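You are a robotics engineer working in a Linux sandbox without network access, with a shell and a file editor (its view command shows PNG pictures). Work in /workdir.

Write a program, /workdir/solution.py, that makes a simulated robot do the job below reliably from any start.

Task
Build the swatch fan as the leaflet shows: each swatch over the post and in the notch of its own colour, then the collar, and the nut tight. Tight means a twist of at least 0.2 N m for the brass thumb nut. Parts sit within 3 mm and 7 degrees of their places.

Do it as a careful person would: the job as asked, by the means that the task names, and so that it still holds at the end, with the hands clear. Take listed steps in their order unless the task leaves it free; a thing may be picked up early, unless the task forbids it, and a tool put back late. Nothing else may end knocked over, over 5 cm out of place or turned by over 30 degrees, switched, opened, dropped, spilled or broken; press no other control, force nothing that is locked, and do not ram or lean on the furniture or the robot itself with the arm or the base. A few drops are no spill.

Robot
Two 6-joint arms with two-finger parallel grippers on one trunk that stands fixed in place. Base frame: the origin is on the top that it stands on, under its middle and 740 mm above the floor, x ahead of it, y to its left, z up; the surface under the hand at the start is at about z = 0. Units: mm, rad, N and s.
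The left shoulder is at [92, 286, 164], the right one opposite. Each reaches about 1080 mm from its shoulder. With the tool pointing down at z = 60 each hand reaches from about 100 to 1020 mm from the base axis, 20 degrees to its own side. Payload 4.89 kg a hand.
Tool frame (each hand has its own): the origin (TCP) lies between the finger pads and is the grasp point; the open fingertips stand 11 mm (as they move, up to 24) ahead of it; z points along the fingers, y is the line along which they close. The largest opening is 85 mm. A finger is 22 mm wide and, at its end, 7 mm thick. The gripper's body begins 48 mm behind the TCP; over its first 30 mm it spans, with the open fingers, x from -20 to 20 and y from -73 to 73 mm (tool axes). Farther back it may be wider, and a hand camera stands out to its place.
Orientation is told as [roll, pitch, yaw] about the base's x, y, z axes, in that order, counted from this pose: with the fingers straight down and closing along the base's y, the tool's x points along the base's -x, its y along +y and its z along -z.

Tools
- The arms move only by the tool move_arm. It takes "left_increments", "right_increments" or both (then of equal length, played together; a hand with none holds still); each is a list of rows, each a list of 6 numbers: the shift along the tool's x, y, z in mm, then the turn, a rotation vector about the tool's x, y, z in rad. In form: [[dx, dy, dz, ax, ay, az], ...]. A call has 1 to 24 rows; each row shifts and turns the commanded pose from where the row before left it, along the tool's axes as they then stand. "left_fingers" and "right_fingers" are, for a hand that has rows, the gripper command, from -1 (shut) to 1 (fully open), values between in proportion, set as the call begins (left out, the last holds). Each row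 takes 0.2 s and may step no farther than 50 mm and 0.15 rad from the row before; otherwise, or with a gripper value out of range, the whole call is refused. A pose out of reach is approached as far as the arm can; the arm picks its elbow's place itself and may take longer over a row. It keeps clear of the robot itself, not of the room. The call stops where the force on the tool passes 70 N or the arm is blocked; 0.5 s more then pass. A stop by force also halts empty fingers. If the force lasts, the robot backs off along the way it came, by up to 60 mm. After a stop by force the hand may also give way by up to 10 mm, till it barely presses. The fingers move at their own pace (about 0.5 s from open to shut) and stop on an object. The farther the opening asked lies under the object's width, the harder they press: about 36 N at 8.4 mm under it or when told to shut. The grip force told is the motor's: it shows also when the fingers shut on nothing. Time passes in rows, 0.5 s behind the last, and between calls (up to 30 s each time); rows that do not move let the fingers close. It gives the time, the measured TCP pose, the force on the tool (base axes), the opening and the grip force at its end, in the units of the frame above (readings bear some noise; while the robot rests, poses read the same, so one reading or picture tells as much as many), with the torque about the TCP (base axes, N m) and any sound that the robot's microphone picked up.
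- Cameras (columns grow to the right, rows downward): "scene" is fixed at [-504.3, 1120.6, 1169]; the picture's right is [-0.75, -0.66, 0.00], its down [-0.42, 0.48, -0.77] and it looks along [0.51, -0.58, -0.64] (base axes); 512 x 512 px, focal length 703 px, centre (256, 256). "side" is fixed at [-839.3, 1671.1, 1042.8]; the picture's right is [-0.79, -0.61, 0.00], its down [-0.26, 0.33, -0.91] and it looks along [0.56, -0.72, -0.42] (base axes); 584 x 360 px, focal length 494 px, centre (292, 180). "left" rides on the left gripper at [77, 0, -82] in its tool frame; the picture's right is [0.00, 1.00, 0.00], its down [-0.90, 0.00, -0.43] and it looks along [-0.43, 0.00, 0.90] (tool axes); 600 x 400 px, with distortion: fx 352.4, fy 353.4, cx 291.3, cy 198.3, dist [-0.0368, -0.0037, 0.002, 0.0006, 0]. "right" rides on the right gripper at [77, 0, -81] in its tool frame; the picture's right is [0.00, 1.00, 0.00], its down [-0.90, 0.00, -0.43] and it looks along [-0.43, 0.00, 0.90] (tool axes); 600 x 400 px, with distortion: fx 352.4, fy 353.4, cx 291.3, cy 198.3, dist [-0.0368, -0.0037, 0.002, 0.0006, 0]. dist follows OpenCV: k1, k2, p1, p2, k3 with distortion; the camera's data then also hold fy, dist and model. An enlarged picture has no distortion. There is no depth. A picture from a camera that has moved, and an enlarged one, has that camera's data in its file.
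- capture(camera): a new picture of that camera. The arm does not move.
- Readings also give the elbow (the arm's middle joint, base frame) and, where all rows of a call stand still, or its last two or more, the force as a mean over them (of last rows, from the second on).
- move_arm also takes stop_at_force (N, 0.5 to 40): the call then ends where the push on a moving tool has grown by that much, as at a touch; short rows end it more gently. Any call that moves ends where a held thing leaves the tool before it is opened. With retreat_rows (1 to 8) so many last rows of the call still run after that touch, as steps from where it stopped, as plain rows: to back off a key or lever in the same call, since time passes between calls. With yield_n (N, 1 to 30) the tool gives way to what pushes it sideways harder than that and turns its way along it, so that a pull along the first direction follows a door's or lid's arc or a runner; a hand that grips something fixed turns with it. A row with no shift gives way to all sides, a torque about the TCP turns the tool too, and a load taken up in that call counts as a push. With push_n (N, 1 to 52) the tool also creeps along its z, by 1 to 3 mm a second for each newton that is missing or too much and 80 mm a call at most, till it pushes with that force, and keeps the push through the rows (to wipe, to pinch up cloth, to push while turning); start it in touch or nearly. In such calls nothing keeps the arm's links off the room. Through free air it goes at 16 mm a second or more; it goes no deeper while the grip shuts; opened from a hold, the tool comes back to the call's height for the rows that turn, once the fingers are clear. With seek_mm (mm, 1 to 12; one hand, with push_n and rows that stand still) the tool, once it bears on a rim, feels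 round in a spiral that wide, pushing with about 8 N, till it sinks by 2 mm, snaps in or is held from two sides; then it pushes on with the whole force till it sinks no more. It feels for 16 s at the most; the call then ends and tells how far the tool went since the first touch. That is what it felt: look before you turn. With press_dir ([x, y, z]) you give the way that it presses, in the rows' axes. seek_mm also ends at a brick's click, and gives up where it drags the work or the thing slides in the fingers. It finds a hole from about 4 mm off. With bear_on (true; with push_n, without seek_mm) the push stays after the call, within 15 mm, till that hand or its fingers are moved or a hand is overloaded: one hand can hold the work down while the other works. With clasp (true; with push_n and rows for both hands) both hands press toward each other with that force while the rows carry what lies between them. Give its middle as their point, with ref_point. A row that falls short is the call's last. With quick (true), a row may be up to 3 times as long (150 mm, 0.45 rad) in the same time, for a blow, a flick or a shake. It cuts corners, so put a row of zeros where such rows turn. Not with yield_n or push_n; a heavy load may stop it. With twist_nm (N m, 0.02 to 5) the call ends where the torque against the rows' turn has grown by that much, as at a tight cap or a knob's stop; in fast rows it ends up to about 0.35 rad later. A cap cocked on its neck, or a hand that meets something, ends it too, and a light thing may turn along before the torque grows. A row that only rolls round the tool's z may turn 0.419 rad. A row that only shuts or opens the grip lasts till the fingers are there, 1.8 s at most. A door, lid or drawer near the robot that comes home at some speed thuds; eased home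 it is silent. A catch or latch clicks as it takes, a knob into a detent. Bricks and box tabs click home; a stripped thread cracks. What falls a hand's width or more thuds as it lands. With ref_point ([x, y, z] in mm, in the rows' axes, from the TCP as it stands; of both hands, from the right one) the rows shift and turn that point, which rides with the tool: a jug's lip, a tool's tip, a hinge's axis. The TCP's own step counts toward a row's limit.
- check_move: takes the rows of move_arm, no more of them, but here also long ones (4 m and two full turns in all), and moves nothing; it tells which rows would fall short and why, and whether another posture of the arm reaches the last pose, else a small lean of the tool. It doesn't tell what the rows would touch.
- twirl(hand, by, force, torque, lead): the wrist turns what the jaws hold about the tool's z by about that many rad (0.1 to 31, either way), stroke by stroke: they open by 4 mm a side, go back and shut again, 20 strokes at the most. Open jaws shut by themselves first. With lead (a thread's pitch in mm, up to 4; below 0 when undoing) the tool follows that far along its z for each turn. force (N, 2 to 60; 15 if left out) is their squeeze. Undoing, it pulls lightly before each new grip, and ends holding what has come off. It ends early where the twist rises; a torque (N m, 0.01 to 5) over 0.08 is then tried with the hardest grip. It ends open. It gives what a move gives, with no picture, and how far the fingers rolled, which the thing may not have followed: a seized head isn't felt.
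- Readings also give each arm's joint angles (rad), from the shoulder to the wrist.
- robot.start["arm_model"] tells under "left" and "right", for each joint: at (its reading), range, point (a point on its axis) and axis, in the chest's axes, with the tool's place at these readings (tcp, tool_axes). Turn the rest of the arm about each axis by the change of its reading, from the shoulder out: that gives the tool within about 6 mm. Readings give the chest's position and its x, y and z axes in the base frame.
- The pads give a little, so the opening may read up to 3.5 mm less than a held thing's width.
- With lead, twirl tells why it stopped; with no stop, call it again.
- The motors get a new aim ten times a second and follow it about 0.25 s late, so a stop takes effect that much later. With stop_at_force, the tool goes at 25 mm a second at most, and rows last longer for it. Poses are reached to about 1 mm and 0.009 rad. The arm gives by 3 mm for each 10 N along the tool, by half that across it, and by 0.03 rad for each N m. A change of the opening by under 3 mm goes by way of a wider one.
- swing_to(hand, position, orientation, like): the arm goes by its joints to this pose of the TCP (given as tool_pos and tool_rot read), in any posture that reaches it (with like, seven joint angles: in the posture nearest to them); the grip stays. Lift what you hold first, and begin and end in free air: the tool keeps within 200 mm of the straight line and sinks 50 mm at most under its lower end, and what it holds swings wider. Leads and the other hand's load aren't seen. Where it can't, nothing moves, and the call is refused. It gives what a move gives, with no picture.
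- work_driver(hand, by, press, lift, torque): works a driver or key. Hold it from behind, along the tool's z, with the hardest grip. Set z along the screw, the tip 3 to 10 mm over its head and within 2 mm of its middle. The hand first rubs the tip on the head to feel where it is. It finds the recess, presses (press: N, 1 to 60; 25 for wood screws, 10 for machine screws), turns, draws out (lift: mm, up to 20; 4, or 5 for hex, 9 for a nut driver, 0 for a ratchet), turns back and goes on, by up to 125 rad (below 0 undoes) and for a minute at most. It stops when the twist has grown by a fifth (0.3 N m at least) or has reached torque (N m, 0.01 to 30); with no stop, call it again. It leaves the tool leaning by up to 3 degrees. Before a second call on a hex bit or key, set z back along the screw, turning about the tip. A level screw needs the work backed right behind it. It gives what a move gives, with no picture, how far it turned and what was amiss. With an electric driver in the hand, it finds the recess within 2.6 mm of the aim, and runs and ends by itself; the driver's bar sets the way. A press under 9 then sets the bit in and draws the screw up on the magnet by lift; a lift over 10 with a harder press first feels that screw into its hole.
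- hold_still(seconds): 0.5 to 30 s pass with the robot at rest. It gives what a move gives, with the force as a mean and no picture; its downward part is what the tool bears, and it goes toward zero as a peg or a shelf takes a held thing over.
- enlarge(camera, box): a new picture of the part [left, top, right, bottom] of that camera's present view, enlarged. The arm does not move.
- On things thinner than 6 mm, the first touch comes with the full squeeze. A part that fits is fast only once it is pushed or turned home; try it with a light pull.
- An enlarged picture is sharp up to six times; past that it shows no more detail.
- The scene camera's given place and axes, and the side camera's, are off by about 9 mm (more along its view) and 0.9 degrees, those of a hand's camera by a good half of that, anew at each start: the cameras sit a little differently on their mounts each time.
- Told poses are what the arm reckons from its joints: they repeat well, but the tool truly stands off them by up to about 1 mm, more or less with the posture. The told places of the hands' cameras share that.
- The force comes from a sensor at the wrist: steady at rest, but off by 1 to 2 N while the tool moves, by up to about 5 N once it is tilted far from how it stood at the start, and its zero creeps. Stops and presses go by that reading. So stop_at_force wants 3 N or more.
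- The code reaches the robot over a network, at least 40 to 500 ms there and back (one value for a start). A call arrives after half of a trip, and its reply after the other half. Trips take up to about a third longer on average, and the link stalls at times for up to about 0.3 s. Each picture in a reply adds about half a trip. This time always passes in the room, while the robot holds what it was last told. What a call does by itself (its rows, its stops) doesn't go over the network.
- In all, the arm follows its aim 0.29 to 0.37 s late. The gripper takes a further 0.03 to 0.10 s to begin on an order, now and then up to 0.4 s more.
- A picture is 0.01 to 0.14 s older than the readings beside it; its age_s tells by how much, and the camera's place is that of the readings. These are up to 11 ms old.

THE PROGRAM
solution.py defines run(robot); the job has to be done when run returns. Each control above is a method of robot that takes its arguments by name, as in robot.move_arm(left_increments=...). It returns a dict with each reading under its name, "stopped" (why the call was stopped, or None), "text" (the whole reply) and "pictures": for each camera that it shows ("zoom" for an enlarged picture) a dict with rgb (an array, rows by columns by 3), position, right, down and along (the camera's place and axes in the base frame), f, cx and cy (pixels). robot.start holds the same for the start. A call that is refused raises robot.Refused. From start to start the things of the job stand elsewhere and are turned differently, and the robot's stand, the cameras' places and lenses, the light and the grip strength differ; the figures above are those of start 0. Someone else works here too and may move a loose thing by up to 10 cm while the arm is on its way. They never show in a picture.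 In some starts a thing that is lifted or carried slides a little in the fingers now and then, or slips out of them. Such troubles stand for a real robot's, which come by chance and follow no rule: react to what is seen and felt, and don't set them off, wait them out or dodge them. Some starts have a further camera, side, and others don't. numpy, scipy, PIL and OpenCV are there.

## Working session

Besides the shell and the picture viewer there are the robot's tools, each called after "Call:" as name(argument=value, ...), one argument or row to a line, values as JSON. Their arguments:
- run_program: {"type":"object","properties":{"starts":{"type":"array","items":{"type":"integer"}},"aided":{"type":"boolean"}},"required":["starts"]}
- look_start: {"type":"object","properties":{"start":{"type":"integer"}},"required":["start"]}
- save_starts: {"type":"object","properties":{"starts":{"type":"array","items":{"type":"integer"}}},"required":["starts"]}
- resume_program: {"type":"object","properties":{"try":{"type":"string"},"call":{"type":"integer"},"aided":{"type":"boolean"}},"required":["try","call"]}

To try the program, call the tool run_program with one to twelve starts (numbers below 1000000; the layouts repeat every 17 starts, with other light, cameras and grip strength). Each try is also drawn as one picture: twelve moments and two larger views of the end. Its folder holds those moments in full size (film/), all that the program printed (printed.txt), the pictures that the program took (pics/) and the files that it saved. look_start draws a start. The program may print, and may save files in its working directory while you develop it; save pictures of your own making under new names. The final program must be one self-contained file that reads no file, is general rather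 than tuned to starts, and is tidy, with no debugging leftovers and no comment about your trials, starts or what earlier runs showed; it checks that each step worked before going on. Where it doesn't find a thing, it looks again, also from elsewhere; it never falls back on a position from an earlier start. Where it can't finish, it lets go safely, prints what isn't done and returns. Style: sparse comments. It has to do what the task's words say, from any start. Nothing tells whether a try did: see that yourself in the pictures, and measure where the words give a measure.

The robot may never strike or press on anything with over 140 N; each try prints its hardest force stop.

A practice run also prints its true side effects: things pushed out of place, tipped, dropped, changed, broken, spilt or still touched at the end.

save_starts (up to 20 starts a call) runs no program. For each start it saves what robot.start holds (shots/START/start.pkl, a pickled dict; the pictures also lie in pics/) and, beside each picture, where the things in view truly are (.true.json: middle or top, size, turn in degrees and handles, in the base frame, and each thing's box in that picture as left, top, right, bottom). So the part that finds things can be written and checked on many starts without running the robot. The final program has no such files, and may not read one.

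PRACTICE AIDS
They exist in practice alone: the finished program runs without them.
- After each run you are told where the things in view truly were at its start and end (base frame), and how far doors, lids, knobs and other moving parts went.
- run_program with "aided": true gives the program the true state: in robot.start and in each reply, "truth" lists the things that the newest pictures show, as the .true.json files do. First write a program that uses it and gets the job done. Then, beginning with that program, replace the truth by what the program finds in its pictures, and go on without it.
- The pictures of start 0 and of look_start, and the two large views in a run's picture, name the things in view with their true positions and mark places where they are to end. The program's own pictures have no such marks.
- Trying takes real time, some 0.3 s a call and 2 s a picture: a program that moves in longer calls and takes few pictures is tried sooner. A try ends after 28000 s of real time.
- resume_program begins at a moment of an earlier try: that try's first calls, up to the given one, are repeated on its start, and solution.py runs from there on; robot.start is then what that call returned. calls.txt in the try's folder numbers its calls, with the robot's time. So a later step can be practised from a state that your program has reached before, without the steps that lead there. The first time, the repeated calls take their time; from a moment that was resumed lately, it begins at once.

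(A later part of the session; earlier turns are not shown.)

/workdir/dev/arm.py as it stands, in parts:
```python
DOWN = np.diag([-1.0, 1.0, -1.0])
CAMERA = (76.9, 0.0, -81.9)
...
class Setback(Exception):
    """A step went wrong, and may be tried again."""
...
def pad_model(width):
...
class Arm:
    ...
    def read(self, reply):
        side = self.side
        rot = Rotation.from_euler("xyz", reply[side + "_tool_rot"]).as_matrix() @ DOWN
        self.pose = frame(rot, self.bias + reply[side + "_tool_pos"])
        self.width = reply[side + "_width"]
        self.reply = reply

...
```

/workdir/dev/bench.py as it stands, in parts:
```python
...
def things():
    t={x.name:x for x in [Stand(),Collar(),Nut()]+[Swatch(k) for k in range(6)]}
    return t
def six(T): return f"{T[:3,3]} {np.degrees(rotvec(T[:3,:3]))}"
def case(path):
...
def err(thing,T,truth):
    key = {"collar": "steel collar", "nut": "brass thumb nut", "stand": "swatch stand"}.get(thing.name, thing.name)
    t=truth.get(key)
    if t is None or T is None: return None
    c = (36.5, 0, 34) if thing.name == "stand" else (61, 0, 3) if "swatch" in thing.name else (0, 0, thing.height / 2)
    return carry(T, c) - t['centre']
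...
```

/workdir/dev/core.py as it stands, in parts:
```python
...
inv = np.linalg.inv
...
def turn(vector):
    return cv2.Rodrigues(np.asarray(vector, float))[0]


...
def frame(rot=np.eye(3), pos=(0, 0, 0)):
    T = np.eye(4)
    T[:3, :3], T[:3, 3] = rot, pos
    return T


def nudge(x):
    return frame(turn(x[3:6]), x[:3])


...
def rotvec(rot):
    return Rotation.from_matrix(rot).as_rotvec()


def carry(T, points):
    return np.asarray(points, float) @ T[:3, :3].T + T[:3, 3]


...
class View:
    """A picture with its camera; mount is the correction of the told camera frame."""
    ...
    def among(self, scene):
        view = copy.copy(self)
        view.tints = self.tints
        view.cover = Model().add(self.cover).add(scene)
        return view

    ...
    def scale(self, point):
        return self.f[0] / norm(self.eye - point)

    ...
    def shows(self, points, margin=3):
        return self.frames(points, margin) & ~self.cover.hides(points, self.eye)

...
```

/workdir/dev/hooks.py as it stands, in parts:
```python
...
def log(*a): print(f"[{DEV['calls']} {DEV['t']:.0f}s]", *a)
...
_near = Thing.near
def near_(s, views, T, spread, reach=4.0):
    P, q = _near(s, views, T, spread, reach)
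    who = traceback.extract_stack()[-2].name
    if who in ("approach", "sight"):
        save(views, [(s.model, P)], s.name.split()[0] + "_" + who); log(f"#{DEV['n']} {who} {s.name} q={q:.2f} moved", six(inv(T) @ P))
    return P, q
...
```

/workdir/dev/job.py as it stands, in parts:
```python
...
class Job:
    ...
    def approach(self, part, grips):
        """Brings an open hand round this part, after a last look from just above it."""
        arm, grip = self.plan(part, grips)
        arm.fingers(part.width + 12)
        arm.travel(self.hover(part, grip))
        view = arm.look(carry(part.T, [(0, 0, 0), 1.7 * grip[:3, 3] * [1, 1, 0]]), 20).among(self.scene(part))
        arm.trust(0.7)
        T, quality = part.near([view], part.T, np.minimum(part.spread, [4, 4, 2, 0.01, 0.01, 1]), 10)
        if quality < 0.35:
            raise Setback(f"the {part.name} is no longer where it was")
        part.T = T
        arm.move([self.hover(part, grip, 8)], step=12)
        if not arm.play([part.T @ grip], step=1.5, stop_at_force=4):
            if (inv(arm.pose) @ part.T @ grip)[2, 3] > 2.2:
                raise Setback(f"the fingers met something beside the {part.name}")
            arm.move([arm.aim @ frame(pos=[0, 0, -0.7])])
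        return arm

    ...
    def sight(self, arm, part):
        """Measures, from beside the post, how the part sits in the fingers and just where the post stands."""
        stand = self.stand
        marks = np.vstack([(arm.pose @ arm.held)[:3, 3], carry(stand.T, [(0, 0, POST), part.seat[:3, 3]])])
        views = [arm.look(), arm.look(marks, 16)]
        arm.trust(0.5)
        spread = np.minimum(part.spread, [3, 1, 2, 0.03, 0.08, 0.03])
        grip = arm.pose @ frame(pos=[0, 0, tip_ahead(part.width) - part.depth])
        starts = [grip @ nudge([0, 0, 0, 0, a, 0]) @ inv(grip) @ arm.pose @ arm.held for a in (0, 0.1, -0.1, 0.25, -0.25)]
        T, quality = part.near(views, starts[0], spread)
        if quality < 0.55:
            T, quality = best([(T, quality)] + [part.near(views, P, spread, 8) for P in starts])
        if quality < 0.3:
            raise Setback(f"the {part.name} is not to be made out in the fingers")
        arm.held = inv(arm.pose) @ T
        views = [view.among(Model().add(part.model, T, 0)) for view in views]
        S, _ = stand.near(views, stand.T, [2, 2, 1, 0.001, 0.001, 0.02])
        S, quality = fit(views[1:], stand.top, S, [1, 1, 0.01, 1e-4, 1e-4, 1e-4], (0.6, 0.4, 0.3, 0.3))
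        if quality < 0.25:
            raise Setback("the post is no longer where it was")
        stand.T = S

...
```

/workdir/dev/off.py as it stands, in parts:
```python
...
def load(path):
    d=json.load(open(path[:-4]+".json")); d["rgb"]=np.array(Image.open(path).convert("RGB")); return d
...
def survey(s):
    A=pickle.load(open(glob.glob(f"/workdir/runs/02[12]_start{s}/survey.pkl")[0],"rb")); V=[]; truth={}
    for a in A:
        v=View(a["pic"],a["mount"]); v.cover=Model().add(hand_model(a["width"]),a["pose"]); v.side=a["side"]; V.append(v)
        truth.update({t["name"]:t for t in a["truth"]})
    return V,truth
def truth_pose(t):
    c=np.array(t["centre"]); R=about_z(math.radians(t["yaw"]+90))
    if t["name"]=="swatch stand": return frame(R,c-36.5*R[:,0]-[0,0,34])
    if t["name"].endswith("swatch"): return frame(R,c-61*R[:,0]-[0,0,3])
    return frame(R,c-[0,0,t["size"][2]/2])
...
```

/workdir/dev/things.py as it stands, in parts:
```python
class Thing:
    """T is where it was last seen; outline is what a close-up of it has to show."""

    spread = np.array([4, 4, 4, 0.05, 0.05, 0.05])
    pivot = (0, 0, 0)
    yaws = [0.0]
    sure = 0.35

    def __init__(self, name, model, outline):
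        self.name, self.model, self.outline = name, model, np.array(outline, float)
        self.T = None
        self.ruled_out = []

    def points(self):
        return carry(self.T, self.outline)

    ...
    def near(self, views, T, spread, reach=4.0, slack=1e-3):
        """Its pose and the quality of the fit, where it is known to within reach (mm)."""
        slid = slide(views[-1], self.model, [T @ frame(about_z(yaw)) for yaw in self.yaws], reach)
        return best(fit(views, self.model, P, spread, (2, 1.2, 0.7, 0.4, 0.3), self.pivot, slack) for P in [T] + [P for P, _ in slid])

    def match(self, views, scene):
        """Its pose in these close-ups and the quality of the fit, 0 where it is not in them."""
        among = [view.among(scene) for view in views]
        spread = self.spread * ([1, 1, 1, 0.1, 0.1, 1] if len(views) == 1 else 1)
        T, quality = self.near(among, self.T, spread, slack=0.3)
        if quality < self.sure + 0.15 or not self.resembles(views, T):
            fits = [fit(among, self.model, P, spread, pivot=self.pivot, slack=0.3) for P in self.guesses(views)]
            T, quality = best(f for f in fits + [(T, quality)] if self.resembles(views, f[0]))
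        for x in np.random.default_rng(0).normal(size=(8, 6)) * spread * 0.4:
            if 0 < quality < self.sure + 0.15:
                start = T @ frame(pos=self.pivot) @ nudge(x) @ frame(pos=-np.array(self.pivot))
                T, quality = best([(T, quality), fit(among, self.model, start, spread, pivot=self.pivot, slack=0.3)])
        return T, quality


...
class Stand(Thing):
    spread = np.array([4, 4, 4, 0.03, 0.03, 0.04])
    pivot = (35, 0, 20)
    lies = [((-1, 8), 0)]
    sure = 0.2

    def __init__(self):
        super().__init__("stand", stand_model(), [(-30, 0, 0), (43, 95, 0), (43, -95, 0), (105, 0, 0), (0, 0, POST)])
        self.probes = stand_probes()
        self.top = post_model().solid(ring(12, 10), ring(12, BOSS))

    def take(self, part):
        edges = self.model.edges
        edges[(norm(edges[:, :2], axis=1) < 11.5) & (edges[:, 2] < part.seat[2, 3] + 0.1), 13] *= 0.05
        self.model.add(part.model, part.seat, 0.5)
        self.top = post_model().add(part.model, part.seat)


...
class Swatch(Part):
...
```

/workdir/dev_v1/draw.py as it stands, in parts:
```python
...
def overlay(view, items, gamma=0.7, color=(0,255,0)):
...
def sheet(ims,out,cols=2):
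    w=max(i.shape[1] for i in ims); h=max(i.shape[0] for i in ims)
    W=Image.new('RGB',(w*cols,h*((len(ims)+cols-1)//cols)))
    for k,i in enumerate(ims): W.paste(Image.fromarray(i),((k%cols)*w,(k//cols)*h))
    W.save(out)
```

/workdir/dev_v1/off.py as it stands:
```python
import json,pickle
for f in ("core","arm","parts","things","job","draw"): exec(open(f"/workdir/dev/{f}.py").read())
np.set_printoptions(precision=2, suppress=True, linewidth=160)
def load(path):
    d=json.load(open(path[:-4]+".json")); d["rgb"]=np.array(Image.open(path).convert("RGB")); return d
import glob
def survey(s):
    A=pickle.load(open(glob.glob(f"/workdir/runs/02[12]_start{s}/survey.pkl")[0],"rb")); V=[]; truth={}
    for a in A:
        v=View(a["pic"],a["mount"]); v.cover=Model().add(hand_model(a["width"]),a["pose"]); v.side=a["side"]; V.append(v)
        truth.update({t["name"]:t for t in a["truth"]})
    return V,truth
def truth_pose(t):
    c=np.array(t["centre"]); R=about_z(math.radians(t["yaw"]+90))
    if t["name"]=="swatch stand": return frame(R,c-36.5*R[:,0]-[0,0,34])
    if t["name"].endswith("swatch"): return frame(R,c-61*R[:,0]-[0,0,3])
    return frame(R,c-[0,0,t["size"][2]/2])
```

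```bash
cd /workdir && (python3 dev/bench.py 'runs/032_*/m_*.pkl' > /tmp/o1.txt & python3 dev/bench.py 'runs/029_start[01]/m_*.pkl' > /tmp/o2.txt; python3 dev/bench.py 'runs/029_start14/m_*.pkl' >> /tmp/o2.txt; wait); cat /tmp/o1.txt /tmp/o2.txt
```

```text
032_start11/m_002.pkl stand 2 q 0.29->0.60 err [-0.35  0.19 -1.75] -> [-0.52  0.09 -1.35] [-0.04 -0.07] 0.5s
032_start11/m_004.pkl red swatch 2 q 0.78->0.96 err [-0.06  0.02 -0.75] -> [-0.08  0.02 -0.74] [0.61 0.51] 0.2s
032_start11/m_008.pkl orange swatch 2 q 0.32->0.70 err [-0.43 -0.5  -3.73] -> [-0.73 -0.16 -2.57] [-1.29  0.6 ] 0.4s
032_start11/m_011.pkl orange swatch 2 q 0.31->0.67 err [-0.43  0.64  0.78] -> [-0.69 -0.14 -2.36] [-1.24  0.67] 0.4s
032_start11/m_014.pkl orange swatch 2 q 0.42->0.84 err [-0.09 -0.38 -0.59] -> [-0.55 -0.11 -2.22] [0.24 0.38] 0.3s
032_start11/m_017.pkl yellow swatch 2 q 0.67->0.90 err [-0.58  0.23 -0.16] -> [-0.56  0.14 -0.54] [-0.5   0.32] 0.4s
032_start11/m_020.pkl green swatch 2 q 0.49->0.80 err [-0.33 -0.33 -0.38] -> [-0.77 -0.21 -2.05] [0.03 0.33] 0.3s
032_start11/m_023.pkl blue swatch 2 q 0.73->0.96 err [-0.78  0.08  1.04] -> [-0.88  0.12 -0.23] [-0.42  0.49] 0.3s
032_start11/m_026.pkl purple swatch 2 q 0.43->0.71 err [-0.98 -0.23 -1.94] -> [-1.15 -0.21 -2.36] [-0.22  0.33] 0.3s
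032_start11/m_029.pkl collar 2 q 0.83->0.94 err [ 0.07  0.41 -0.09] -> [0.05 0.49 0.12] [-0.21 -0.07] 0.2s
032_start11/m_032.pkl nut 2 q 0.73->0.98 err [-0.46  0.48 -0.3 ] -> [-0.46  0.48 -0.38] [0.04 0.29] 0.2s
032_start12/m_002.pkl stand 2 q 0.52->0.76 err [ 0.29  1.45 -1.07] -> [ 0.12  1.18 -0.25] [ 0.09 -0.01] 0.4s
032_start12/m_004.pkl red swatch 2 q 0.77->0.95 err [-1.47  0.58  0.27] -> [-1.53  0.5   0.01] [0.21 0.6 ] 0.2s
032_start12/m_006.pkl red swatch 2 q 0.65->0.85 err [-1.23  0.6  -0.11] -> [-1.24  0.63 -0.2 ] [-0.26  0.52] 0.2s
032_start12/m_009.pkl orange swatch 2 q 0.67->0.96 err [-1.02  1.25 -0.74] -> [-1.06  1.18 -1.25] [-0.22  0.56] 0.2s
032_start12/m_012.pkl yellow swatch 2 q 0.64->0.97 err [-0.85  0.52  0.69] -> [-1.    0.66 -0.08] [-0.45  0.55] 0.2s
032_start12/m_015.pkl green swatch 2 q 0.72->0.94 err [-1.25  1.25 -0.74] -> [-1.3   1.2  -1.63] [-0.15  0.55] 0.2s
032_start12/m_018.pkl blue swatch 2 q 0.71->0.97 err [-1.23  0.55 -0.15] -> [-1.22  0.63  0.16] [0.18 0.5 ] 0.3s
032_start12/m_021.pkl purple swatch 2 q 0.59->0.86 err [-0.86  1.15 -1.09] -> [-0.92  0.98 -1.62] [-0.41  0.51] 0.4s
032_start12/m_024.pkl collar 2 q 0.88->0.94 err [ 0.05  1.29 -1.6 ] -> [ 0.03  1.15 -1.14] [ 0.69 -0.17] 0.2s
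032_start12/m_027.pkl nut 2 q 0.67->0.98 err [-0.65  0.55 -0.16] -> [-0.64  0.55 -0.09] [0.04 0.22] 0.2s
032_start3/m_002.pkl stand 2 q 0.48->0.74 err [-0.3   0.48 -1.46] -> [-0.22  0.27 -0.79] [-0.15 -2.96] 0.4s
032_start3/m_004.pkl red swatch 2 q 0.47->0.57 err [ 1.63  1.61 -3.8 ] -> [ 1.57  1.65 -4.09] [6.01 0.67] 0.3s
032_start3/m_007.pkl orange swatch 2 q 0.54->0.96 err [ 0.56  0.47 -0.74] -> [ 0.91  0.18 -1.66] [0.3  0.27] 0.2s
032_start3/m_010.pkl yellow swatch 2 q 0.64->0.86 err [1.89 0.14 3.  ] -> [ 1.76 -0.19  1.98] [2.15 0.  ] 0.2s
032_start3/m_013.pkl green swatch 2 q 0.54->0.96 err [ 1.    0.36 -0.74] -> [ 1.21  0.02 -1.79] [0.39 0.35] 0.2s
032_start3/m_016.pkl blue swatch 2 q 0.60->0.86 err [ 2.11 -0.22  2.54] -> [ 1.97 -0.54  1.55] [1.78 0.05] 0.3s
032_start3/m_019.pkl purple swatch 2 q 0.70->0.94 err [-0.01  0.3  -1.77] -> [-0.04  0.03 -2.15] [-0.34  0.41] 0.3s
032_start3/m_022.pkl collar 2 q 0.50->0.93 err [ 0.23  0.26 -1.93] -> [ 0.43  0.42 -1.57] [0.55 0.42] 0.2s
032_start3/m_025.pkl nut 2 q 0.55->0.59 err [0.28 0.23 2.02] -> [-0.5  -2.19 -1.65] [ 0.21 -0.77] 0.2s
032_start5/m_002.pkl stand 2 q 0.49->0.79 err [ 0.07  0.99 -1.45] -> [-0.18  0.79 -0.63] [0.01 0.04] 0.4s
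032_start5/m_004.pkl red swatch 2 q 0.54->0.80 err [ 0.53  0.11 -0.7 ] -> [ 0.18  0.09 -0.5 ] [0.14 0.54] 0.2s
032_start5/m_007.pkl orange swatch 2 q 0.75->0.96 err [-0.13  0.45 -1.42] -> [-0.17  0.38 -2.  ] [-0.18  0.34] 0.3s
032_start5/m_010.pkl yellow swatch 2 q 0.56->0.86 err [ 0.4   0.21 -2.06] -> [ 0.27  0.42 -0.23] [0.52 0.47] 0.3s
032_start5/m_013.pkl green swatch 2 q 0.74->0.94 err [-0.    0.7  -1.14] -> [-0.03  0.64 -1.97] [-0.15  0.43] 0.3s
032_start5/m_016.pkl blue swatch 2 q 0.59->0.85 err [ 0.01  0.04 -1.24] -> [ 0.1   0.23 -0.48] [0.21 0.46] 0.3s
032_start5/m_019.pkl purple swatch 2 q 0.67->0.87 err [-0.17  0.57 -2.31] -> [-0.15  0.54 -2.26] [-0.69  0.48] 0.4s
032_start5/m_022.pkl collar 2 q 0.81->0.94 err [-0.02  0.68 -1.94] -> [-0.04  0.54 -1.55] [0.66 0.25] 0.2s
032_start5/m_025.pkl nut 2 q 0.53->0.95 err [ 0.67  0.3  -0.32] -> [ 0.68  0.32 -0.33] [-0.59 -0.38] 0.2s
029_start0/m_002.pkl stand 2 q 0.43->0.69 err [-1.13  1.09  0.11] -> [-1.13  1.08 -0.11] [0.25 0.01] 0.6s
029_start0/m_004.pkl red swatch 2 q 0.73->0.88 err [-1.23  0.53  1.48] -> [-1.36  0.57  0.19] [0.15 0.77] 0.4s
029_start0/m_007.pkl stand 2 q 0.49->0.71 err [-1.27  0.86  0.75] -> [-1.21  0.84  0.76] [-0.01 -0.02] 0.4s
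029_start0/m_010.pkl red swatch 2 q 0.17->0.17 err [-1.75  1.33 -3.96] -> [-1.67  2.32 -4.06] [-4.54 -3.36] 2.6s
029_start0/m_013.pkl red swatch 2 q 0.34->0.33 err [ 348.62 -241.    -37.11] -> [ 347.04 -242.99  -38.28] [ 33.32 -28.12] 2.2s
029_start0/m_019.pkl stand 2 q 0.00->0.00 err None -> None None 0.6s
029_start0/m_024.pkl stand 2 q 0.50->0.57 err [-0.88  1.28 -0.06] -> [-0.77  1.2   0.05] [ 0.38 -0.01] 0.5s
029_start0/m_026.pkl stand 2 q 0.52->0.57 err [-1.3   0.41  1.22] -> [-1.31  0.39  1.09] [-0.07  0.02] 0.6s
029_start0/m_028.pkl stand 2 q 0.51->0.57 err [-1.23  0.36  1.01] -> [-1.24  0.35  1.02] [-0.05  0.04] 0.6s
029_start0/m_030.pkl stand 2 q 0.52->0.57 err [-1.33  0.3   1.2 ] -> [-1.29  0.32  1.1 ] [-0.1  -0.01] 0.6s
029_start0/m_032.pkl stand 2 q 0.51->0.58 err [-1.38  0.42  1.01] -> [-1.4   0.4   1.08] [-0.03  0.02] 0.5s
029_start14/m_002.pkl stand 2 q 0.40->0.67 err [ 0.06  0.52 -0.47] -> [ 0.07  0.34 -0.96] [ 0.24 -3.47] 0.6s
029_start14/m_004.pkl red swatch 2 q 0.49->0.73 err [-0.45  0.47  1.14] -> [-0.59  0.37  0.53] [-1.81  1.23] 0.4s
029_start14/m_008.pkl stand 2 q 0.39->0.66 err [-0.2   0.06 -0.6 ] -> [-0.15 -0.05 -0.79] [ 0.02 -3.32] 0.5s
029_start14/m_011.pkl stand 2 q 0.37->0.66 err [-0.37  0.25 -0.2 ] -> [-0.37  0.14 -0.74] [ 0.   -3.27] 0.5s
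029_start14/m_014.pkl stand 2 q 0.39->0.62 err [-0.29  0.43 -0.63] -> [-0.25  0.29 -0.85] [ 0.06 -3.27] 0.6s
029_start14/m_017.pkl stand 2 q 0.40->0.67 err [-0.39  0.13 -1.04] -> [-0.31  0.05 -1.  ] [ 0.03 -3.32] 0.4s
029_start14/m_020.pkl stand 2 q 0.36->0.66 err [-0.22  0.21 -0.3 ] -> [-0.2   0.13 -0.7 ] [ 0.07 -3.26] 0.6s
029_start14/m_023.pkl stand 2 q 0.38->0.66 err [-0.37  0.14 -0.65] -> [-0.31  0.04 -0.88] [-0.02 -3.25] 0.6s
029_start14/m_026.pkl stand 2 q 0.39->0.67 err [-0.14  0.15 -0.35] -> [-0.1   0.04 -0.63] [-0.   -3.33] 0.6s
029_start14/m_029.pkl stand 2 q 0.37->0.65 err [-0.32  0.16 -0.4 ] -> [-0.28  0.07 -0.7 ] [-0.01 -3.26] 0.6s
029_start14/m_032.pkl stand 2 q 0.38->0.66 err [-0.15  0.25 -0.66] -> [-0.13  0.12 -0.95] [ 0.03 -3.31] 0.4s
029_start14/m_035.pkl stand 2 q 0.37->0.65 err [-0.25  0.08 -0.58] -> [-0.22  0.01 -0.93] [ 0.  -3.3] 0.4s
029_start14/m_038.pkl stand 2 q 0.36->0.67 err [-0.11  0.04 -0.25] -> [-0.12 -0.04 -0.83] [ 0.02 -3.32] 0.4s
029_start14/m_041.pkl stand 2 q 0.38->0.65 err [-0.16  0.22 -0.68] -> [-0.09  0.17 -0.76] [-0.01 -3.32] 0.4s
029_start14/m_044.pkl stand 2 q 0.38->0.66 err [-0.36  0.14 -0.74] -> [-0.29  0.09 -0.83] [ 0.01 -3.29] 0.6s
```

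```bash
cd /workdir && python3 - <<'EOF'
s=open('dev/things.py').read()
s=s.replace("    sure = 0.35\n","    sure, plain = 0.45, 0.75\n").replace("    sure = 0.2\n","    sure, plain = 0.35, 0.55\n").replace("self.sure + 0.15","self.plain")
open('dev/things.py','w').write(s)
s=open('dev/job.py').read()
s=s.replace("if quality < 0.35:\n            raise Setback(f\"the {part.name} is no longer","if quality < part.sure:\n            raise Setback(f\"the {part.name} is no longer")
s=s.replace("if quality < 0.55:","if quality < 0.7:").replace("if quality < 0.3:\n","if quality < 0.4:\n").replace("if quality < 0.25:\n","if quality < 0.35:\n")
open('dev/job.py','w').write(s)
s=open('dev/hooks.py').read()
s=s.replace("def near_(s, views, T, spread, reach=4.0):\n    P, q = _near(s, views, T, spread, reach)","def near_(s, views, T, *a, **k):\n    P, q = _near(s, views, T, *a, **k)")
s+='''_fit = fit
def fit(views, model, *a, **k):
    T, q = _fit(views, model, *a, **k)
    if traceback.extract_stack()[-2].name in ("sight", "inspect"): log(f"   {traceback.extract_stack()[-2].name} stand fit q={q:.2f}", six(T))
    return T, q
'''
open('dev/hooks.py','w').write(s)
EOF
(python3 dev/bench.py 'runs/029_start11/m_0[0-7]*.pkl' stand > /tmp/o1.txt & python3 dev/bench.py 'runs/032_start3/m_0*.pkl' > /tmp/o2.txt; wait); cat /tmp/o1.txt /tmp/o2.txt; python3 dev/mk.py -d
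```

```text
029_start11/m_002.pkl stand 2 q 0.32->0.62 err [-0.6   0.21 -1.47] -> [-0.62  0.13 -1.18] [ 0.23 -0.13] 0.5s
029_start11/m_049.pkl stand 2 q 0.31->0.59 err [-0.77  0.49  0.73] -> [-0.73  0.56  0.68] [ 0.07 -0.1 ] 0.7s
029_start11/m_054.pkl stand 2 q 0.24->0.54 err [-0.91  0.37 -0.5 ] -> [-0.98  0.42 -1.04] [ 0.54 -0.18] 3.0s
029_start11/m_063.pkl stand 2 q 0.20->0.48 err [ 0.1   0.36 -0.15] -> [-0.03  0.37 -1.05] [-0.16  0.31] 3.0s
029_start11/m_073.pkl stand 2 q 0.21->0.48 err [-1.16  0.09 -0.51] -> [-1.05  0.03 -1.19] [-0.09  0.21] 4.2s
029_start11/m_078.pkl stand 2 q 0.26->0.47 err [1.77 0.31 4.92] -> [-0.61  0.3  -1.51] [0.47 0.2 ] 3.1s
032_start3/m_002.pkl stand 2 q 0.48->0.74 err [-0.3   0.48 -1.46] -> [-0.22  0.27 -0.79] [-0.15 -2.96] 0.4s
032_start3/m_004.pkl red swatch 2 q 0.47->0.58 err [ 1.63  1.61 -3.8 ] -> [-4.37  2.49 -6.43] [-0.15  1.6 ] 2.3s
032_start3/m_007.pkl orange swatch 2 q 0.54->0.96 err [ 0.56  0.47 -0.74] -> [ 0.91  0.18 -1.66] [0.3  0.27] 0.3s
032_start3/m_010.pkl yellow swatch 2 q 0.64->0.86 err [1.89 0.14 3.  ] -> [ 1.76 -0.19  1.98] [2.15 0.  ] 0.3s
032_start3/m_013.pkl green swatch 2 q 0.54->0.96 err [ 1.    0.36 -0.74] -> [ 1.21  0.02 -1.79] [0.39 0.35] 0.2s
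032_start3/m_016.pkl blue swatch 2 q 0.60->0.86 err [ 2.11 -0.22  2.54] -> [ 1.97 -0.54  1.55] [1.78 0.05] 0.2s
032_start3/m_019.pkl purple swatch 2 q 0.70->0.94 err [-0.01  0.3  -1.77] -> [-0.04  0.03 -2.15] [-0.34  0.41] 0.2s
032_start3/m_022.pkl collar 2 q 0.50->0.93 err [ 0.23  0.26 -1.93] -> [ 0.43  0.42 -1.57] [0.55 0.42] 0.1s
032_start3/m_025.pkl nut 2 q 0.55->0.69 err [0.28 0.23 2.02] -> [0.61 0.12 1.6 ] [1.99 0.04] 1.3s
1495 lines
```

```bash
cd /workdir && grep -H camera runs/032_start3/printed.txt; cat > /tmp/t1.py <<'EOF'
import sys; sys.argv=['x']; __name__='x'
exec(open('/workdir/dev/bench.py').read())
ims=[]
for n in (2,4,7,10,16,25):
    thing,V,scene,truth,Told,q=case(f'runs/032_start3/m_{n:03d}.pkl')
    key = {"collar": "steel collar", "nut": "brass thumb nut", "stand": "swatch stand"}.get(thing.name, thing.name)
    Tt=truth_pose(truth[key])
    if n==2: Tt=Told
    for v in V:
        T,q=thing.near([v.among(scene)],Tt,[4,4,4,.002,.002,.1])
        d=err(thing,T,truth)
        print(n,thing.name,round(q,2),d,'cam',d@v.T[:3,:3],round(v.scale(T[:3,3]),2), v.eye, v.T[:3,2])
        ims.append(overlay(v,[(thing.model,Tt)]))
sheet(ims[2:4]+ims[6:8]+ims[10:],'/tmp/a.jpg',3)
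EOF
python3 /tmp/t1.py
```

```text
runs/032_start3/printed.txt:[11 16s] camera right 0.97 [ -0.12  -2.82 -12.23] [-0.06 -0.25  0.14]
runs/032_start3/printed.txt:[22 29s] camera left 0.96 [-2.43 -2.68 -4.41] [ 0.24 -0.12  0.17]
2 stand 0.74 [ 0.01  0.55 -0.18] cam [ 0.48 -0.33  0.05] 2.0 [123.95  16.77 301.22] [ 0.37 -0.22 -0.9 ]
2 stand 0.78 [-0.4   0.01 -0.98] cam [ 0.4  -0.65  0.73] 2.45 [ 192.13 -183.15  269.34] [ 0.    0.67 -0.74]
4 red swatch 0.77 [ 1.68  1.75 -4.16] cam [0.7  0.3  4.76] 2.31 [ 316.99 -198.92  299.42] [ 0.38  0.21 -0.9 ]
4 red swatch 0.87 [-2.65  1.49 -2.75] cam [0.04 0.37 4.08] 2.17 [ 526.84 -241.66  261.89] [-0.59  0.34 -0.74]
7 orange swatch 0.97 [ 0.36  0.53 -0.51] cam [0.54 0.11 0.61] 2.07 [320.29 280.86 302.23] [ 0.43 -0.   -0.9 ]
7 orange swatch 0.9 [ 1.66  0.15 -1.07] cam [ 1.35 -1.44  0.14] 3.07 [486.28 420.32 266.5 ] [-0.34 -0.59 -0.74]
10 yellow swatch 0.97 [ 2.05  0.07 -2.66] cam [0.1  0.71 3.28] 2.05 [ 300.5  -276.2   305.24] [ 0.43 -0.01 -0.9 ]
10 yellow swatch 0.92 [-1.19 -3.21 -2.84] cam [0.59 0.53 4.38] 3.03 [ 462.99 -141.23  265.64] [-0.34 -0.59 -0.73]
16 blue swatch 0.97 [ 2.36 -0.24 -3.9 ] cam [-0.23  0.45  4.54] 2.06 [ 301.2  -216.03  302.94] [ 0.43 -0.   -0.9 ]
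16 blue swatch 0.92 [-0.68 -3.24 -2.75] cam [1.05 0.44 4.15] 3.04 [464.47 -81.86 266.09] [-0.34 -0.59 -0.73]
25 nut 0.97 [ 2.23 -0.01 -3.98] cam [0.   0.3  4.55] 4.98 [ 345.   -328.82  300.44] [ 0.43 -0.   -0.9 ]
25 nut 0.99 [-1.04 -2.79 -2.68] cam [0.52 0.33 3.96] 5.49 [ 508.39 -193.45  259.86] [-0.34 -0.59 -0.73]
```

View /tmp/a.jpg

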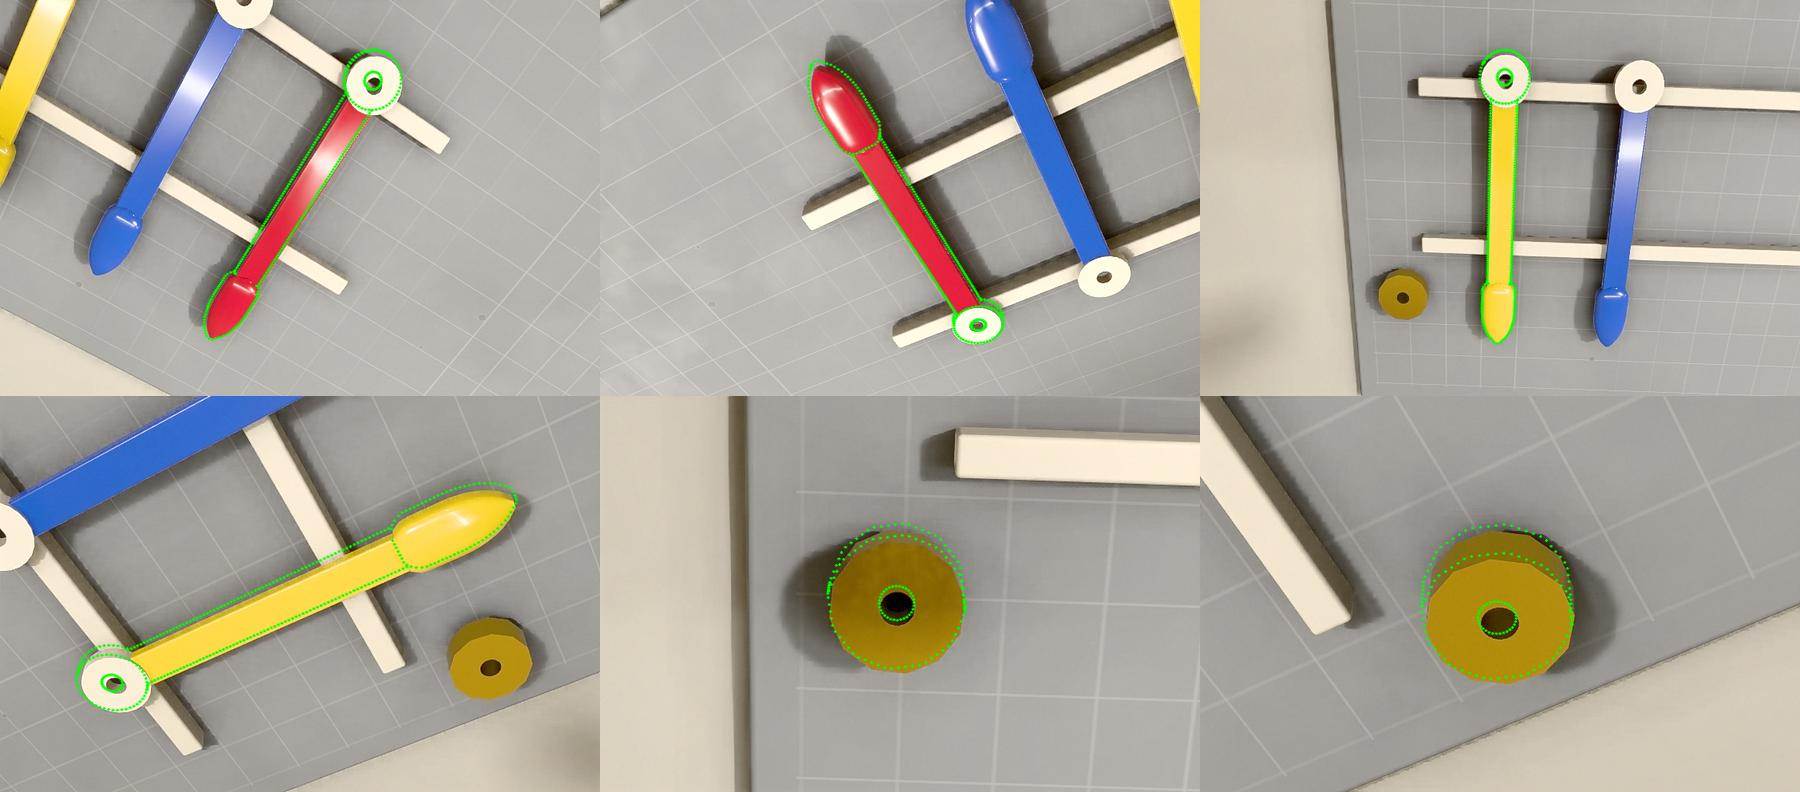

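```bash
cd /workdir && cat > /tmp/t2.py <<'EOF'
exec(open('/workdir/dev/off.py').read())
SW=[Swatch(k) for k in range(6)]
for s in range(17,34):
    V,truth=survey(s); R={'left':[],'right':[]}
    for v in V:
        for sw in SW:
            t=truth.get(sw.name)
            if not t: continue
            Tt=truth_pose(t)@frame(turn([0,0.007,0]),[0,0,0.4])
            if not v.shows(carry(Tt,sw.outline),10).all(): continue
            T,q=sw.near([v],Tt,[8,8,8,.002,.002,.05])
            if q>0.6:
                c=carry(T,(61,0,2)); d=(c-carry(Tt,(61,0,2)))@v.T[:3,:3]; z=(c-v.eye)@v.T[:3,2]
                R[v.side].append((d[2]/(z-100)*100,d[2],z))
    print(s,*[f"{k} n={len(r)} eps%={np.median(np.array(r)[:,0]):.2f} sd {np.std(np.array(r)[:,0]):.2f} z={np.median(np.array(r)[:,2]):.0f} |" for k,r in R.items() if r],[v.f for v in V][:1],flush=True)
EOF
python3 /tmp/t2.py
```

```text
17 left n=6 eps%=0.92 sd 0.14 z=363 | right n=5 eps%=0.86 sd 0.20 z=367 | [array([352.4, 353.4])]
18 left n=3 eps%=1.04 sd 0.10 z=373 | right n=3 eps%=0.77 sd 0.10 z=367 | [array([352.4, 353.4])]
19 right n=6 eps%=1.01 sd 0.47 z=365 | [array([352.4, 353.4])]
20 left n=3 eps%=1.21 sd 0.29 z=382 | right n=3 eps%=0.44 sd 0.09 z=381 | [array([352.4, 353.4])]
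21 left n=3 eps%=1.00 sd 0.88 z=375 | right n=3 eps%=0.99 sd 0.09 z=389 | [array([352.4, 353.4])]
22 left n=3 eps%=1.43 sd 0.13 z=370 | right n=3 eps%=1.13 sd 0.48 z=382 | [array([352.4, 353.4])]
23 left n=3 eps%=1.21 sd 0.34 z=384 | right n=3 eps%=0.71 sd 0.14 z=374 | [array([352.4, 353.4])]
24 left n=3 eps%=1.88 sd 0.23 z=374 | right n=5 eps%=0.51 sd 0.61 z=367 | [array([352.4, 353.4])]
25 left n=2 eps%=0.11 sd 1.10 z=384 | right n=3 eps%=1.16 sd 0.20 z=378 | [array([352.4, 353.4])]
26 left n=3 eps%=1.18 sd 0.15 z=375 | right n=4 eps%=1.25 sd 0.31 z=396 | [array([352.4, 353.4])]
27 left n=3 eps%=1.49 sd 0.23 z=398 | right n=3 eps%=0.78 sd 0.11 z=379 | [array([352.4, 353.4])]
28 left n=6 eps%=0.08 sd 0.83 z=365 | right n=3 eps%=0.84 sd 0.25 z=374 | [array([352.4, 353.4])]
29 left n=5 eps%=1.14 sd 1.01 z=364 | [array([352.4, 353.4])]
30 left n=3 eps%=0.78 sd 0.09 z=398 | right n=3 eps%=0.93 sd 0.25 z=392 | [array([352.4, 353.4])]
31 left n=2 eps%=1.43 sd 0.18 z=363 | right n=3 eps%=0.04 sd 0.41 z=354 | [array([352.4, 353.4])]
32 left n=6 eps%=0.99 sd 0.86 z=365 | right n=5 eps%=0.92 sd 0.04 z=360 | [array([352.4, 353.4])]
33 left n=3 eps%=1.24 sd 0.15 z=391 | right n=4 eps%=1.08 sd 0.25 z=398 | [array([352.4, 353.4])]
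```

```bash
cd /workdir && cat > /tmp/t3.py <<'EOF'
import sys; sys.argv=['x']; __name__='x'
exec(open('/workdir/dev/bench.py').read())
for d in ('032_start3','032_start5','032_start11','032_start12','029_start0','029_start14','029_start11'):
    R=[]
    for p in sorted(glob.glob(f'runs/{d}/m_*.pkl'))[:22]:
        thing,V,scene,truth,Told,q=case(p)
        if 'swatch' not in thing.name or len(V)<2 or abs(truth[thing.name]['centre'][2]-17.8)>1: continue
        Tt=truth_pose(truth[thing.name])@frame(turn([0,0.007,0]),[0,0,0.4])
        for v in V:
            T,q=thing.near([v],Tt,[8,8,8,.002,.002,.05])
            c=carry(T,(61,0,2)); e=(c-carry(Tt,(61,0,2)))@v.T[:3,:3]; z=(c-v.eye)@v.T[:3,2]
            R.append((np.sign(Tt[1,3]),round(e[2]/(z-100)*100,2),round(q,2)))
    print(d,'L',[r[1] for r in R if r[0]>0],'R',[r[1] for r in R if r[0]<0])
print(truth['red swatch'])
EOF
python3 /tmp/t3.py 2>&1 | sed 's/np.float64//g'; ls runs/032_start3/pics | head -8; cat runs/032_start3/pics/$(ls runs/032_start3/pics | grep -m1 zoom.json);  cat runs/032_start3/pics/$(ls runs/032_start3/pics | grep -m1 right.json)
```

```text
032_start3 L [(0.42), (0.31), (0.89), (0.51), (0.71), (0.77)] R [(2.52), (2.64), (1.95), (2.56), (2.36), (2.43)]
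032_start5 L [(0.54), (0.81), (0.61), (0.78), (0.55), (0.73)] R [(0.14), (-0.03), (-0.56), (0.26), (-0.07), (-0.03)]
032_start11 L [(0.85), (0.67), (0.6), (0.91), (-1.04), (1.0), (0.63), (1.02), (0.83), (1.0)] R [(0.05), (0.2), (-0.04), (0.37), (-0.19), (0.42)]
032_start12 L [(-0.03), (0.81), (0.16), (0.91), (0.33), (0.74)] R [(-0.21), (0.11), (-0.58), (0.09), (-0.37), (0.57), (-0.39), (0.01)]
029_start0 L [] R [(-0.18), (0.5)]
029_start14 L [] R [(0.01), (-0.5)]
029_start11 L [(0.92), (0.93), (0.56), (0.28), (0.96), (1.34), (0.1), (1.03)] R [(0.01), (0.47), (-0.13), (0.22), (-0.02), (0.43)]
{'name': 'red swatch', 'centre': [314.0, -41.0, 27.0], 'size': [22.0, 144.0, 6.0], 'yaw': -129.0, 'tilt': 1, 'foot_top_z': [23.0, 31.0]}
000_left.json
000_left.png
000_right.json
000_right.png
000_scene.json
000_scene.png
000_side.json
000_side.png
{"position": [275.7, -200.4, 368.7], "right": [-0.0005, 1.0, 0.0007], "down": [0.9025, 0.0002, 0.4307], "along": [0.4307, 0.0009, -0.9025], "f": 787.1, "cx": 647.7, "cy": -70.8, "age_s": 0.048}{"position": [478.0, -94.7, 385.4], "right": [-0.0001, 1.0, 0.0005], "down": [0.9019, -0.0001, 0.4319], "along": [0.4319, 0.0005, -0.9019], "f": 352.4, "cx": 291.3, "cy": 198.3, "fy": 353.4, "dist": [-0.0368, -0.0037, 0.002, 0.0006, 0], "model": "radial", "age_s": 0.036}
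```

```bash
cd /workdir && grep -E "approach|match|holding|plan|down" runs/032_start3/printed.txt | cut -c1-160 | head -40; ls runs/032_start3/pics | sed -n 9,20p; head -14 runs/032_start3/calls.txt | cut -c1-150
```

```text
[29 53s] #1 match stand x1 q=0.38 [201.2  -51.86   3.87] [ -0.04  -0.02 104.76] err [ 0.88  0.43 -1.13] cpu 0.3
[33 61s] #2 match stand x2 q=0.48 [201.76 -51.96   4.22] [ -2.82  -1.77 104.85] err [-0.3   0.48 -1.46] cpu 0.5
[39 71s] #3 match red swatch x1 q=0.71 [ 326.67 -157.12   13.03] [ 0.08 -0.02 -2.37] err [ 1.61  1.35 -1.95] cpu 0.3
[42 78s] #4 match red swatch x2 q=0.47 [ 326.67 -156.61   11.88] [ 5.01  0.53 -2.39] err [ 1.63  1.61 -3.8 ] cpu 2.2
[44 78s] plan red swatch right [30.   0.  22.9] [0. 0. 0.] twist -0.36 cpu 0.1
[48 90s] #5 approach red swatch q=0.69 moved [ 0.08 -0.68  0.43] [-0.25 -0.04 -0.12]
[52 97s]    holding 12.0 grip N 22.1
[80 146s] #6 match orange swatch x1 q=0.80 [342.38 281.93  15.69] [ 0.02 -0.01 -2.28] err [0.33 0.5  0.69] cpu 0.3
[83 152s] #7 match orange swatch x2 q=0.54 [342.64 281.85  13.66] [ 0.01 -0.56 -2.23] err [ 0.56  0.47 -0.74] cpu 0.2
[85 152s] plan orange swatch left [30.   0.  22.9] [0. 0. 0.] twist -0.02 cpu 0.1
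[89 162s] #8 approach orange swatch q=0.76 moved [0.2  0.38 0.57] [-0.01  0.06 -0.12]
[93 169s]    holding 12.0 grip N 22.1
[116 204s] #9 match yellow swatch x1 q=0.80 [ 322.   -277.54   14.42] [ 0.01 -0.01 -2.24] err [ 1.96  0.08 -0.56] cpu 0.2
[119 211s] #10 match yellow swatch x2 q=0.64 [ 321.95 -277.49   17.75] [ 1.47 -0.27 -2.15] err [1.89 0.14 3.  ] cpu 0.3
[121 211s] plan yellow swatch right [30.   0.  22.9] [0. 0. 0.] twist -0.04 cpu 0.1
[125 220s] #11 approach yellow swatch q=0.74 moved [-0.28 -0.31 -4.97] [-0.06 -0.08 -0.19]
[129 228s]    holding 12.0 grip N 22.1
[157 276s] #12 match green swatch x1 q=0.77 [344.78 341.8   16.02] [ 0.01 -0.01 -2.29] err [0.73 0.36 1.03] cpu 0.3
[160 282s] #13 match green swatch x2 q=0.54 [345.08 341.72  13.65] [-0.19 -0.57 -2.23] err [ 1.    0.36 -0.74] cpu 0.3
[162 282s] plan green swatch left [30.   0.  22.9] [0. 0. 0.] twist -0.22 cpu 0.1
[166 291s] #14 approach green swatch q=0.86 moved [0.15 0.4  0.45] [ 0.01  0.09 -0.26]
[170 299s]    holding 12.0 grip N 22.1
[196 337s] #15 match blue swatch x1 q=0.87 [ 324.28 -217.79   13.24] [ 0.   -0.02 -2.28] err [ 2.23 -0.22 -1.73] cpu 0.3
[199 344s] #16 match blue swatch x2 q=0.60 [ 324.17 -217.82   17.39] [ 1.   -0.16 -2.21] err [ 2.11 -0.22  2.54] cpu 0.3
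[201 344s] plan blue swatch right [30.   0.  22.9] [0. 0. 0.] twist -0.24 cpu 0.1
[205 353s] #17 approach blue swatch q=0.82 moved [ 0.23 -0.03 -5.38] [-0.14 -0.07 -0.18]
[209 361s]    holding 12.0 grip N 21.3
[232 399s] #18 match purple swatch x1 q=0.88 [340.02 221.75  15.45] [ 0.01 -0.01 -2.32] err [-0.03  0.29  0.47] cpu 0.3
[235 406s] #19 match purple swatch x2 q=0.70 [340.05 221.72  13.03] [ 0.88 -0.21 -2.23] err [-0.01  0.3  -1.77] cpu 0.3
[237 406s] plan purple swatch left [30.   0.  22.9] [0. 0. 0.] twist 0.17 cpu 0.1
[241 415s] #20 approach purple swatch q=0.80 moved [0.62 0.45 1.26] [-0.17  0.04  0.08]
[245 423s]    holding 12.0 grip N 21.8
[266 454s] #21 match collar x1 q=0.84 [496.54  99.74   4.77] [ 0.04  0.01 -0.  ] err [ 0.54  0.73 -1.23] cpu 0.1
[269 460s] #22 match collar x2 q=0.50 [496.2   99.31   4.07] [ 0.7  0.4 -0. ] err [ 0.23  0.26 -1.93] cpu 1.4
[271 460s] plan collar left [-4.55  2.63 24.57] [ -3.75 -13.99 -29.84] twist -0.15 cpu 0.1
[275 471s] #23 approach collar q=0.84 moved [0.82 0.66 1.15] [-0.41 -0.17 -0.  ]
[279 479s]    holding 21.2 grip N 22.0
[302 519s] #24 match nut x1 q=0.63 [ 428.27 -332.02    2.4 ] [-0.03  0.1  -7.82] err [ 2.28 -0.02 -4.1 ] cpu 0.1
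[305 525s] #25 match nut x2 q=0.55 [ 426.07 -331.47    8.53] [ 2.51  1.97 -8.65] err [0.28 0.23 2.02] cpu 1.3
[307 525s] plan nut right [ 0.   0.  26.6] [  0.   0. -30.] twist -0.52 cpu 0.1
011_right.json
011_right.png
012_zoom.json
012_zoom.png
013_zoom.json
013_zoom.png
014_right.json
014_right.png
018_right.json
018_right.png
024_left.json
024_left.png
1 2.2 s move_arm
2 2.4 s check_move
3 6.5 s move_arm
4 8.5 s move_arm
5 8.7 s check_move
6 12.9 s move_arm
7 13.0 s check_move
8 16.4 s move_arm
9 16.5 s capture
10 17.1 s enlarge
11 17.3 s enlarge
12 17.7 s capture
13 18.0 s check_move
14 21.4 s move_arm
```

```bash
cd /workdir && cat > /tmp/t4.py <<'EOF'
exec(open('/workdir/dev/off.py').read())
d='runs/032_start3/pics/'
W=View(load(d+'011_right.png')); Z=[View(load(d+f'01{i}_zoom.png'),white=W.white) for i in (2,3)]
st=pickle.load(open('shots/3/start.pkl','rb')); print(st['right_width'])
rot = Rotation.from_euler("xyz", st["right_tool_rot"]).as_matrix() @ DOWN
nominal=frame(rot.T@View(st['pictures']['right']).told[:3,:3],CAMERA)
pose=W.told@inv(nominal); pads=pad_model(85.1); spread=[6, 6, 6, 0.015, 0.015, 0.015]
ims=[]
for dz in (-20,-18,-16,-14,-12,-10):
    cam=nominal@nudge([-0.12,-2.82,dz,-0.001,-0.004,0.002]); T=W.told@inv(cam)
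    T,q=fit(Z,pads,T,spread,(1.2,0.8,0.6,0.4,0.3,0.3)); c=inv(nominal)@inv(T)@W.told
    print(dz,round(q,3),c[:3,3],np.degrees(rotvec(c[:3,:3])))
    if dz in(-18,-12): ims+=[overlay(v,[(pads,T)],0.5) for v in [W]+Z]
sheet(ims,'/tmp/a.jpg',3)
EOF
python3 /tmp/t4.py
```

```text
85.2
-20 0.322 [ -0.02  -2.37 -19.12] [-0.06 -0.27  0.21]
-18 0.34 [ -0.32  -3.25 -17.52] [-0.12 -0.21  0.01]
-16 0.99 [ -0.15  -2.76 -12.1 ] [-0.03 -0.23  0.14]
-14 0.99 [ -0.15  -2.75 -12.1 ] [-0.03 -0.23  0.14]
-12 0.99 [ -0.15  -2.76 -12.1 ] [-0.03 -0.23  0.14]
-10 0.99 [ -0.15  -2.75 -12.1 ] [-0.03 -0.23  0.14]
```

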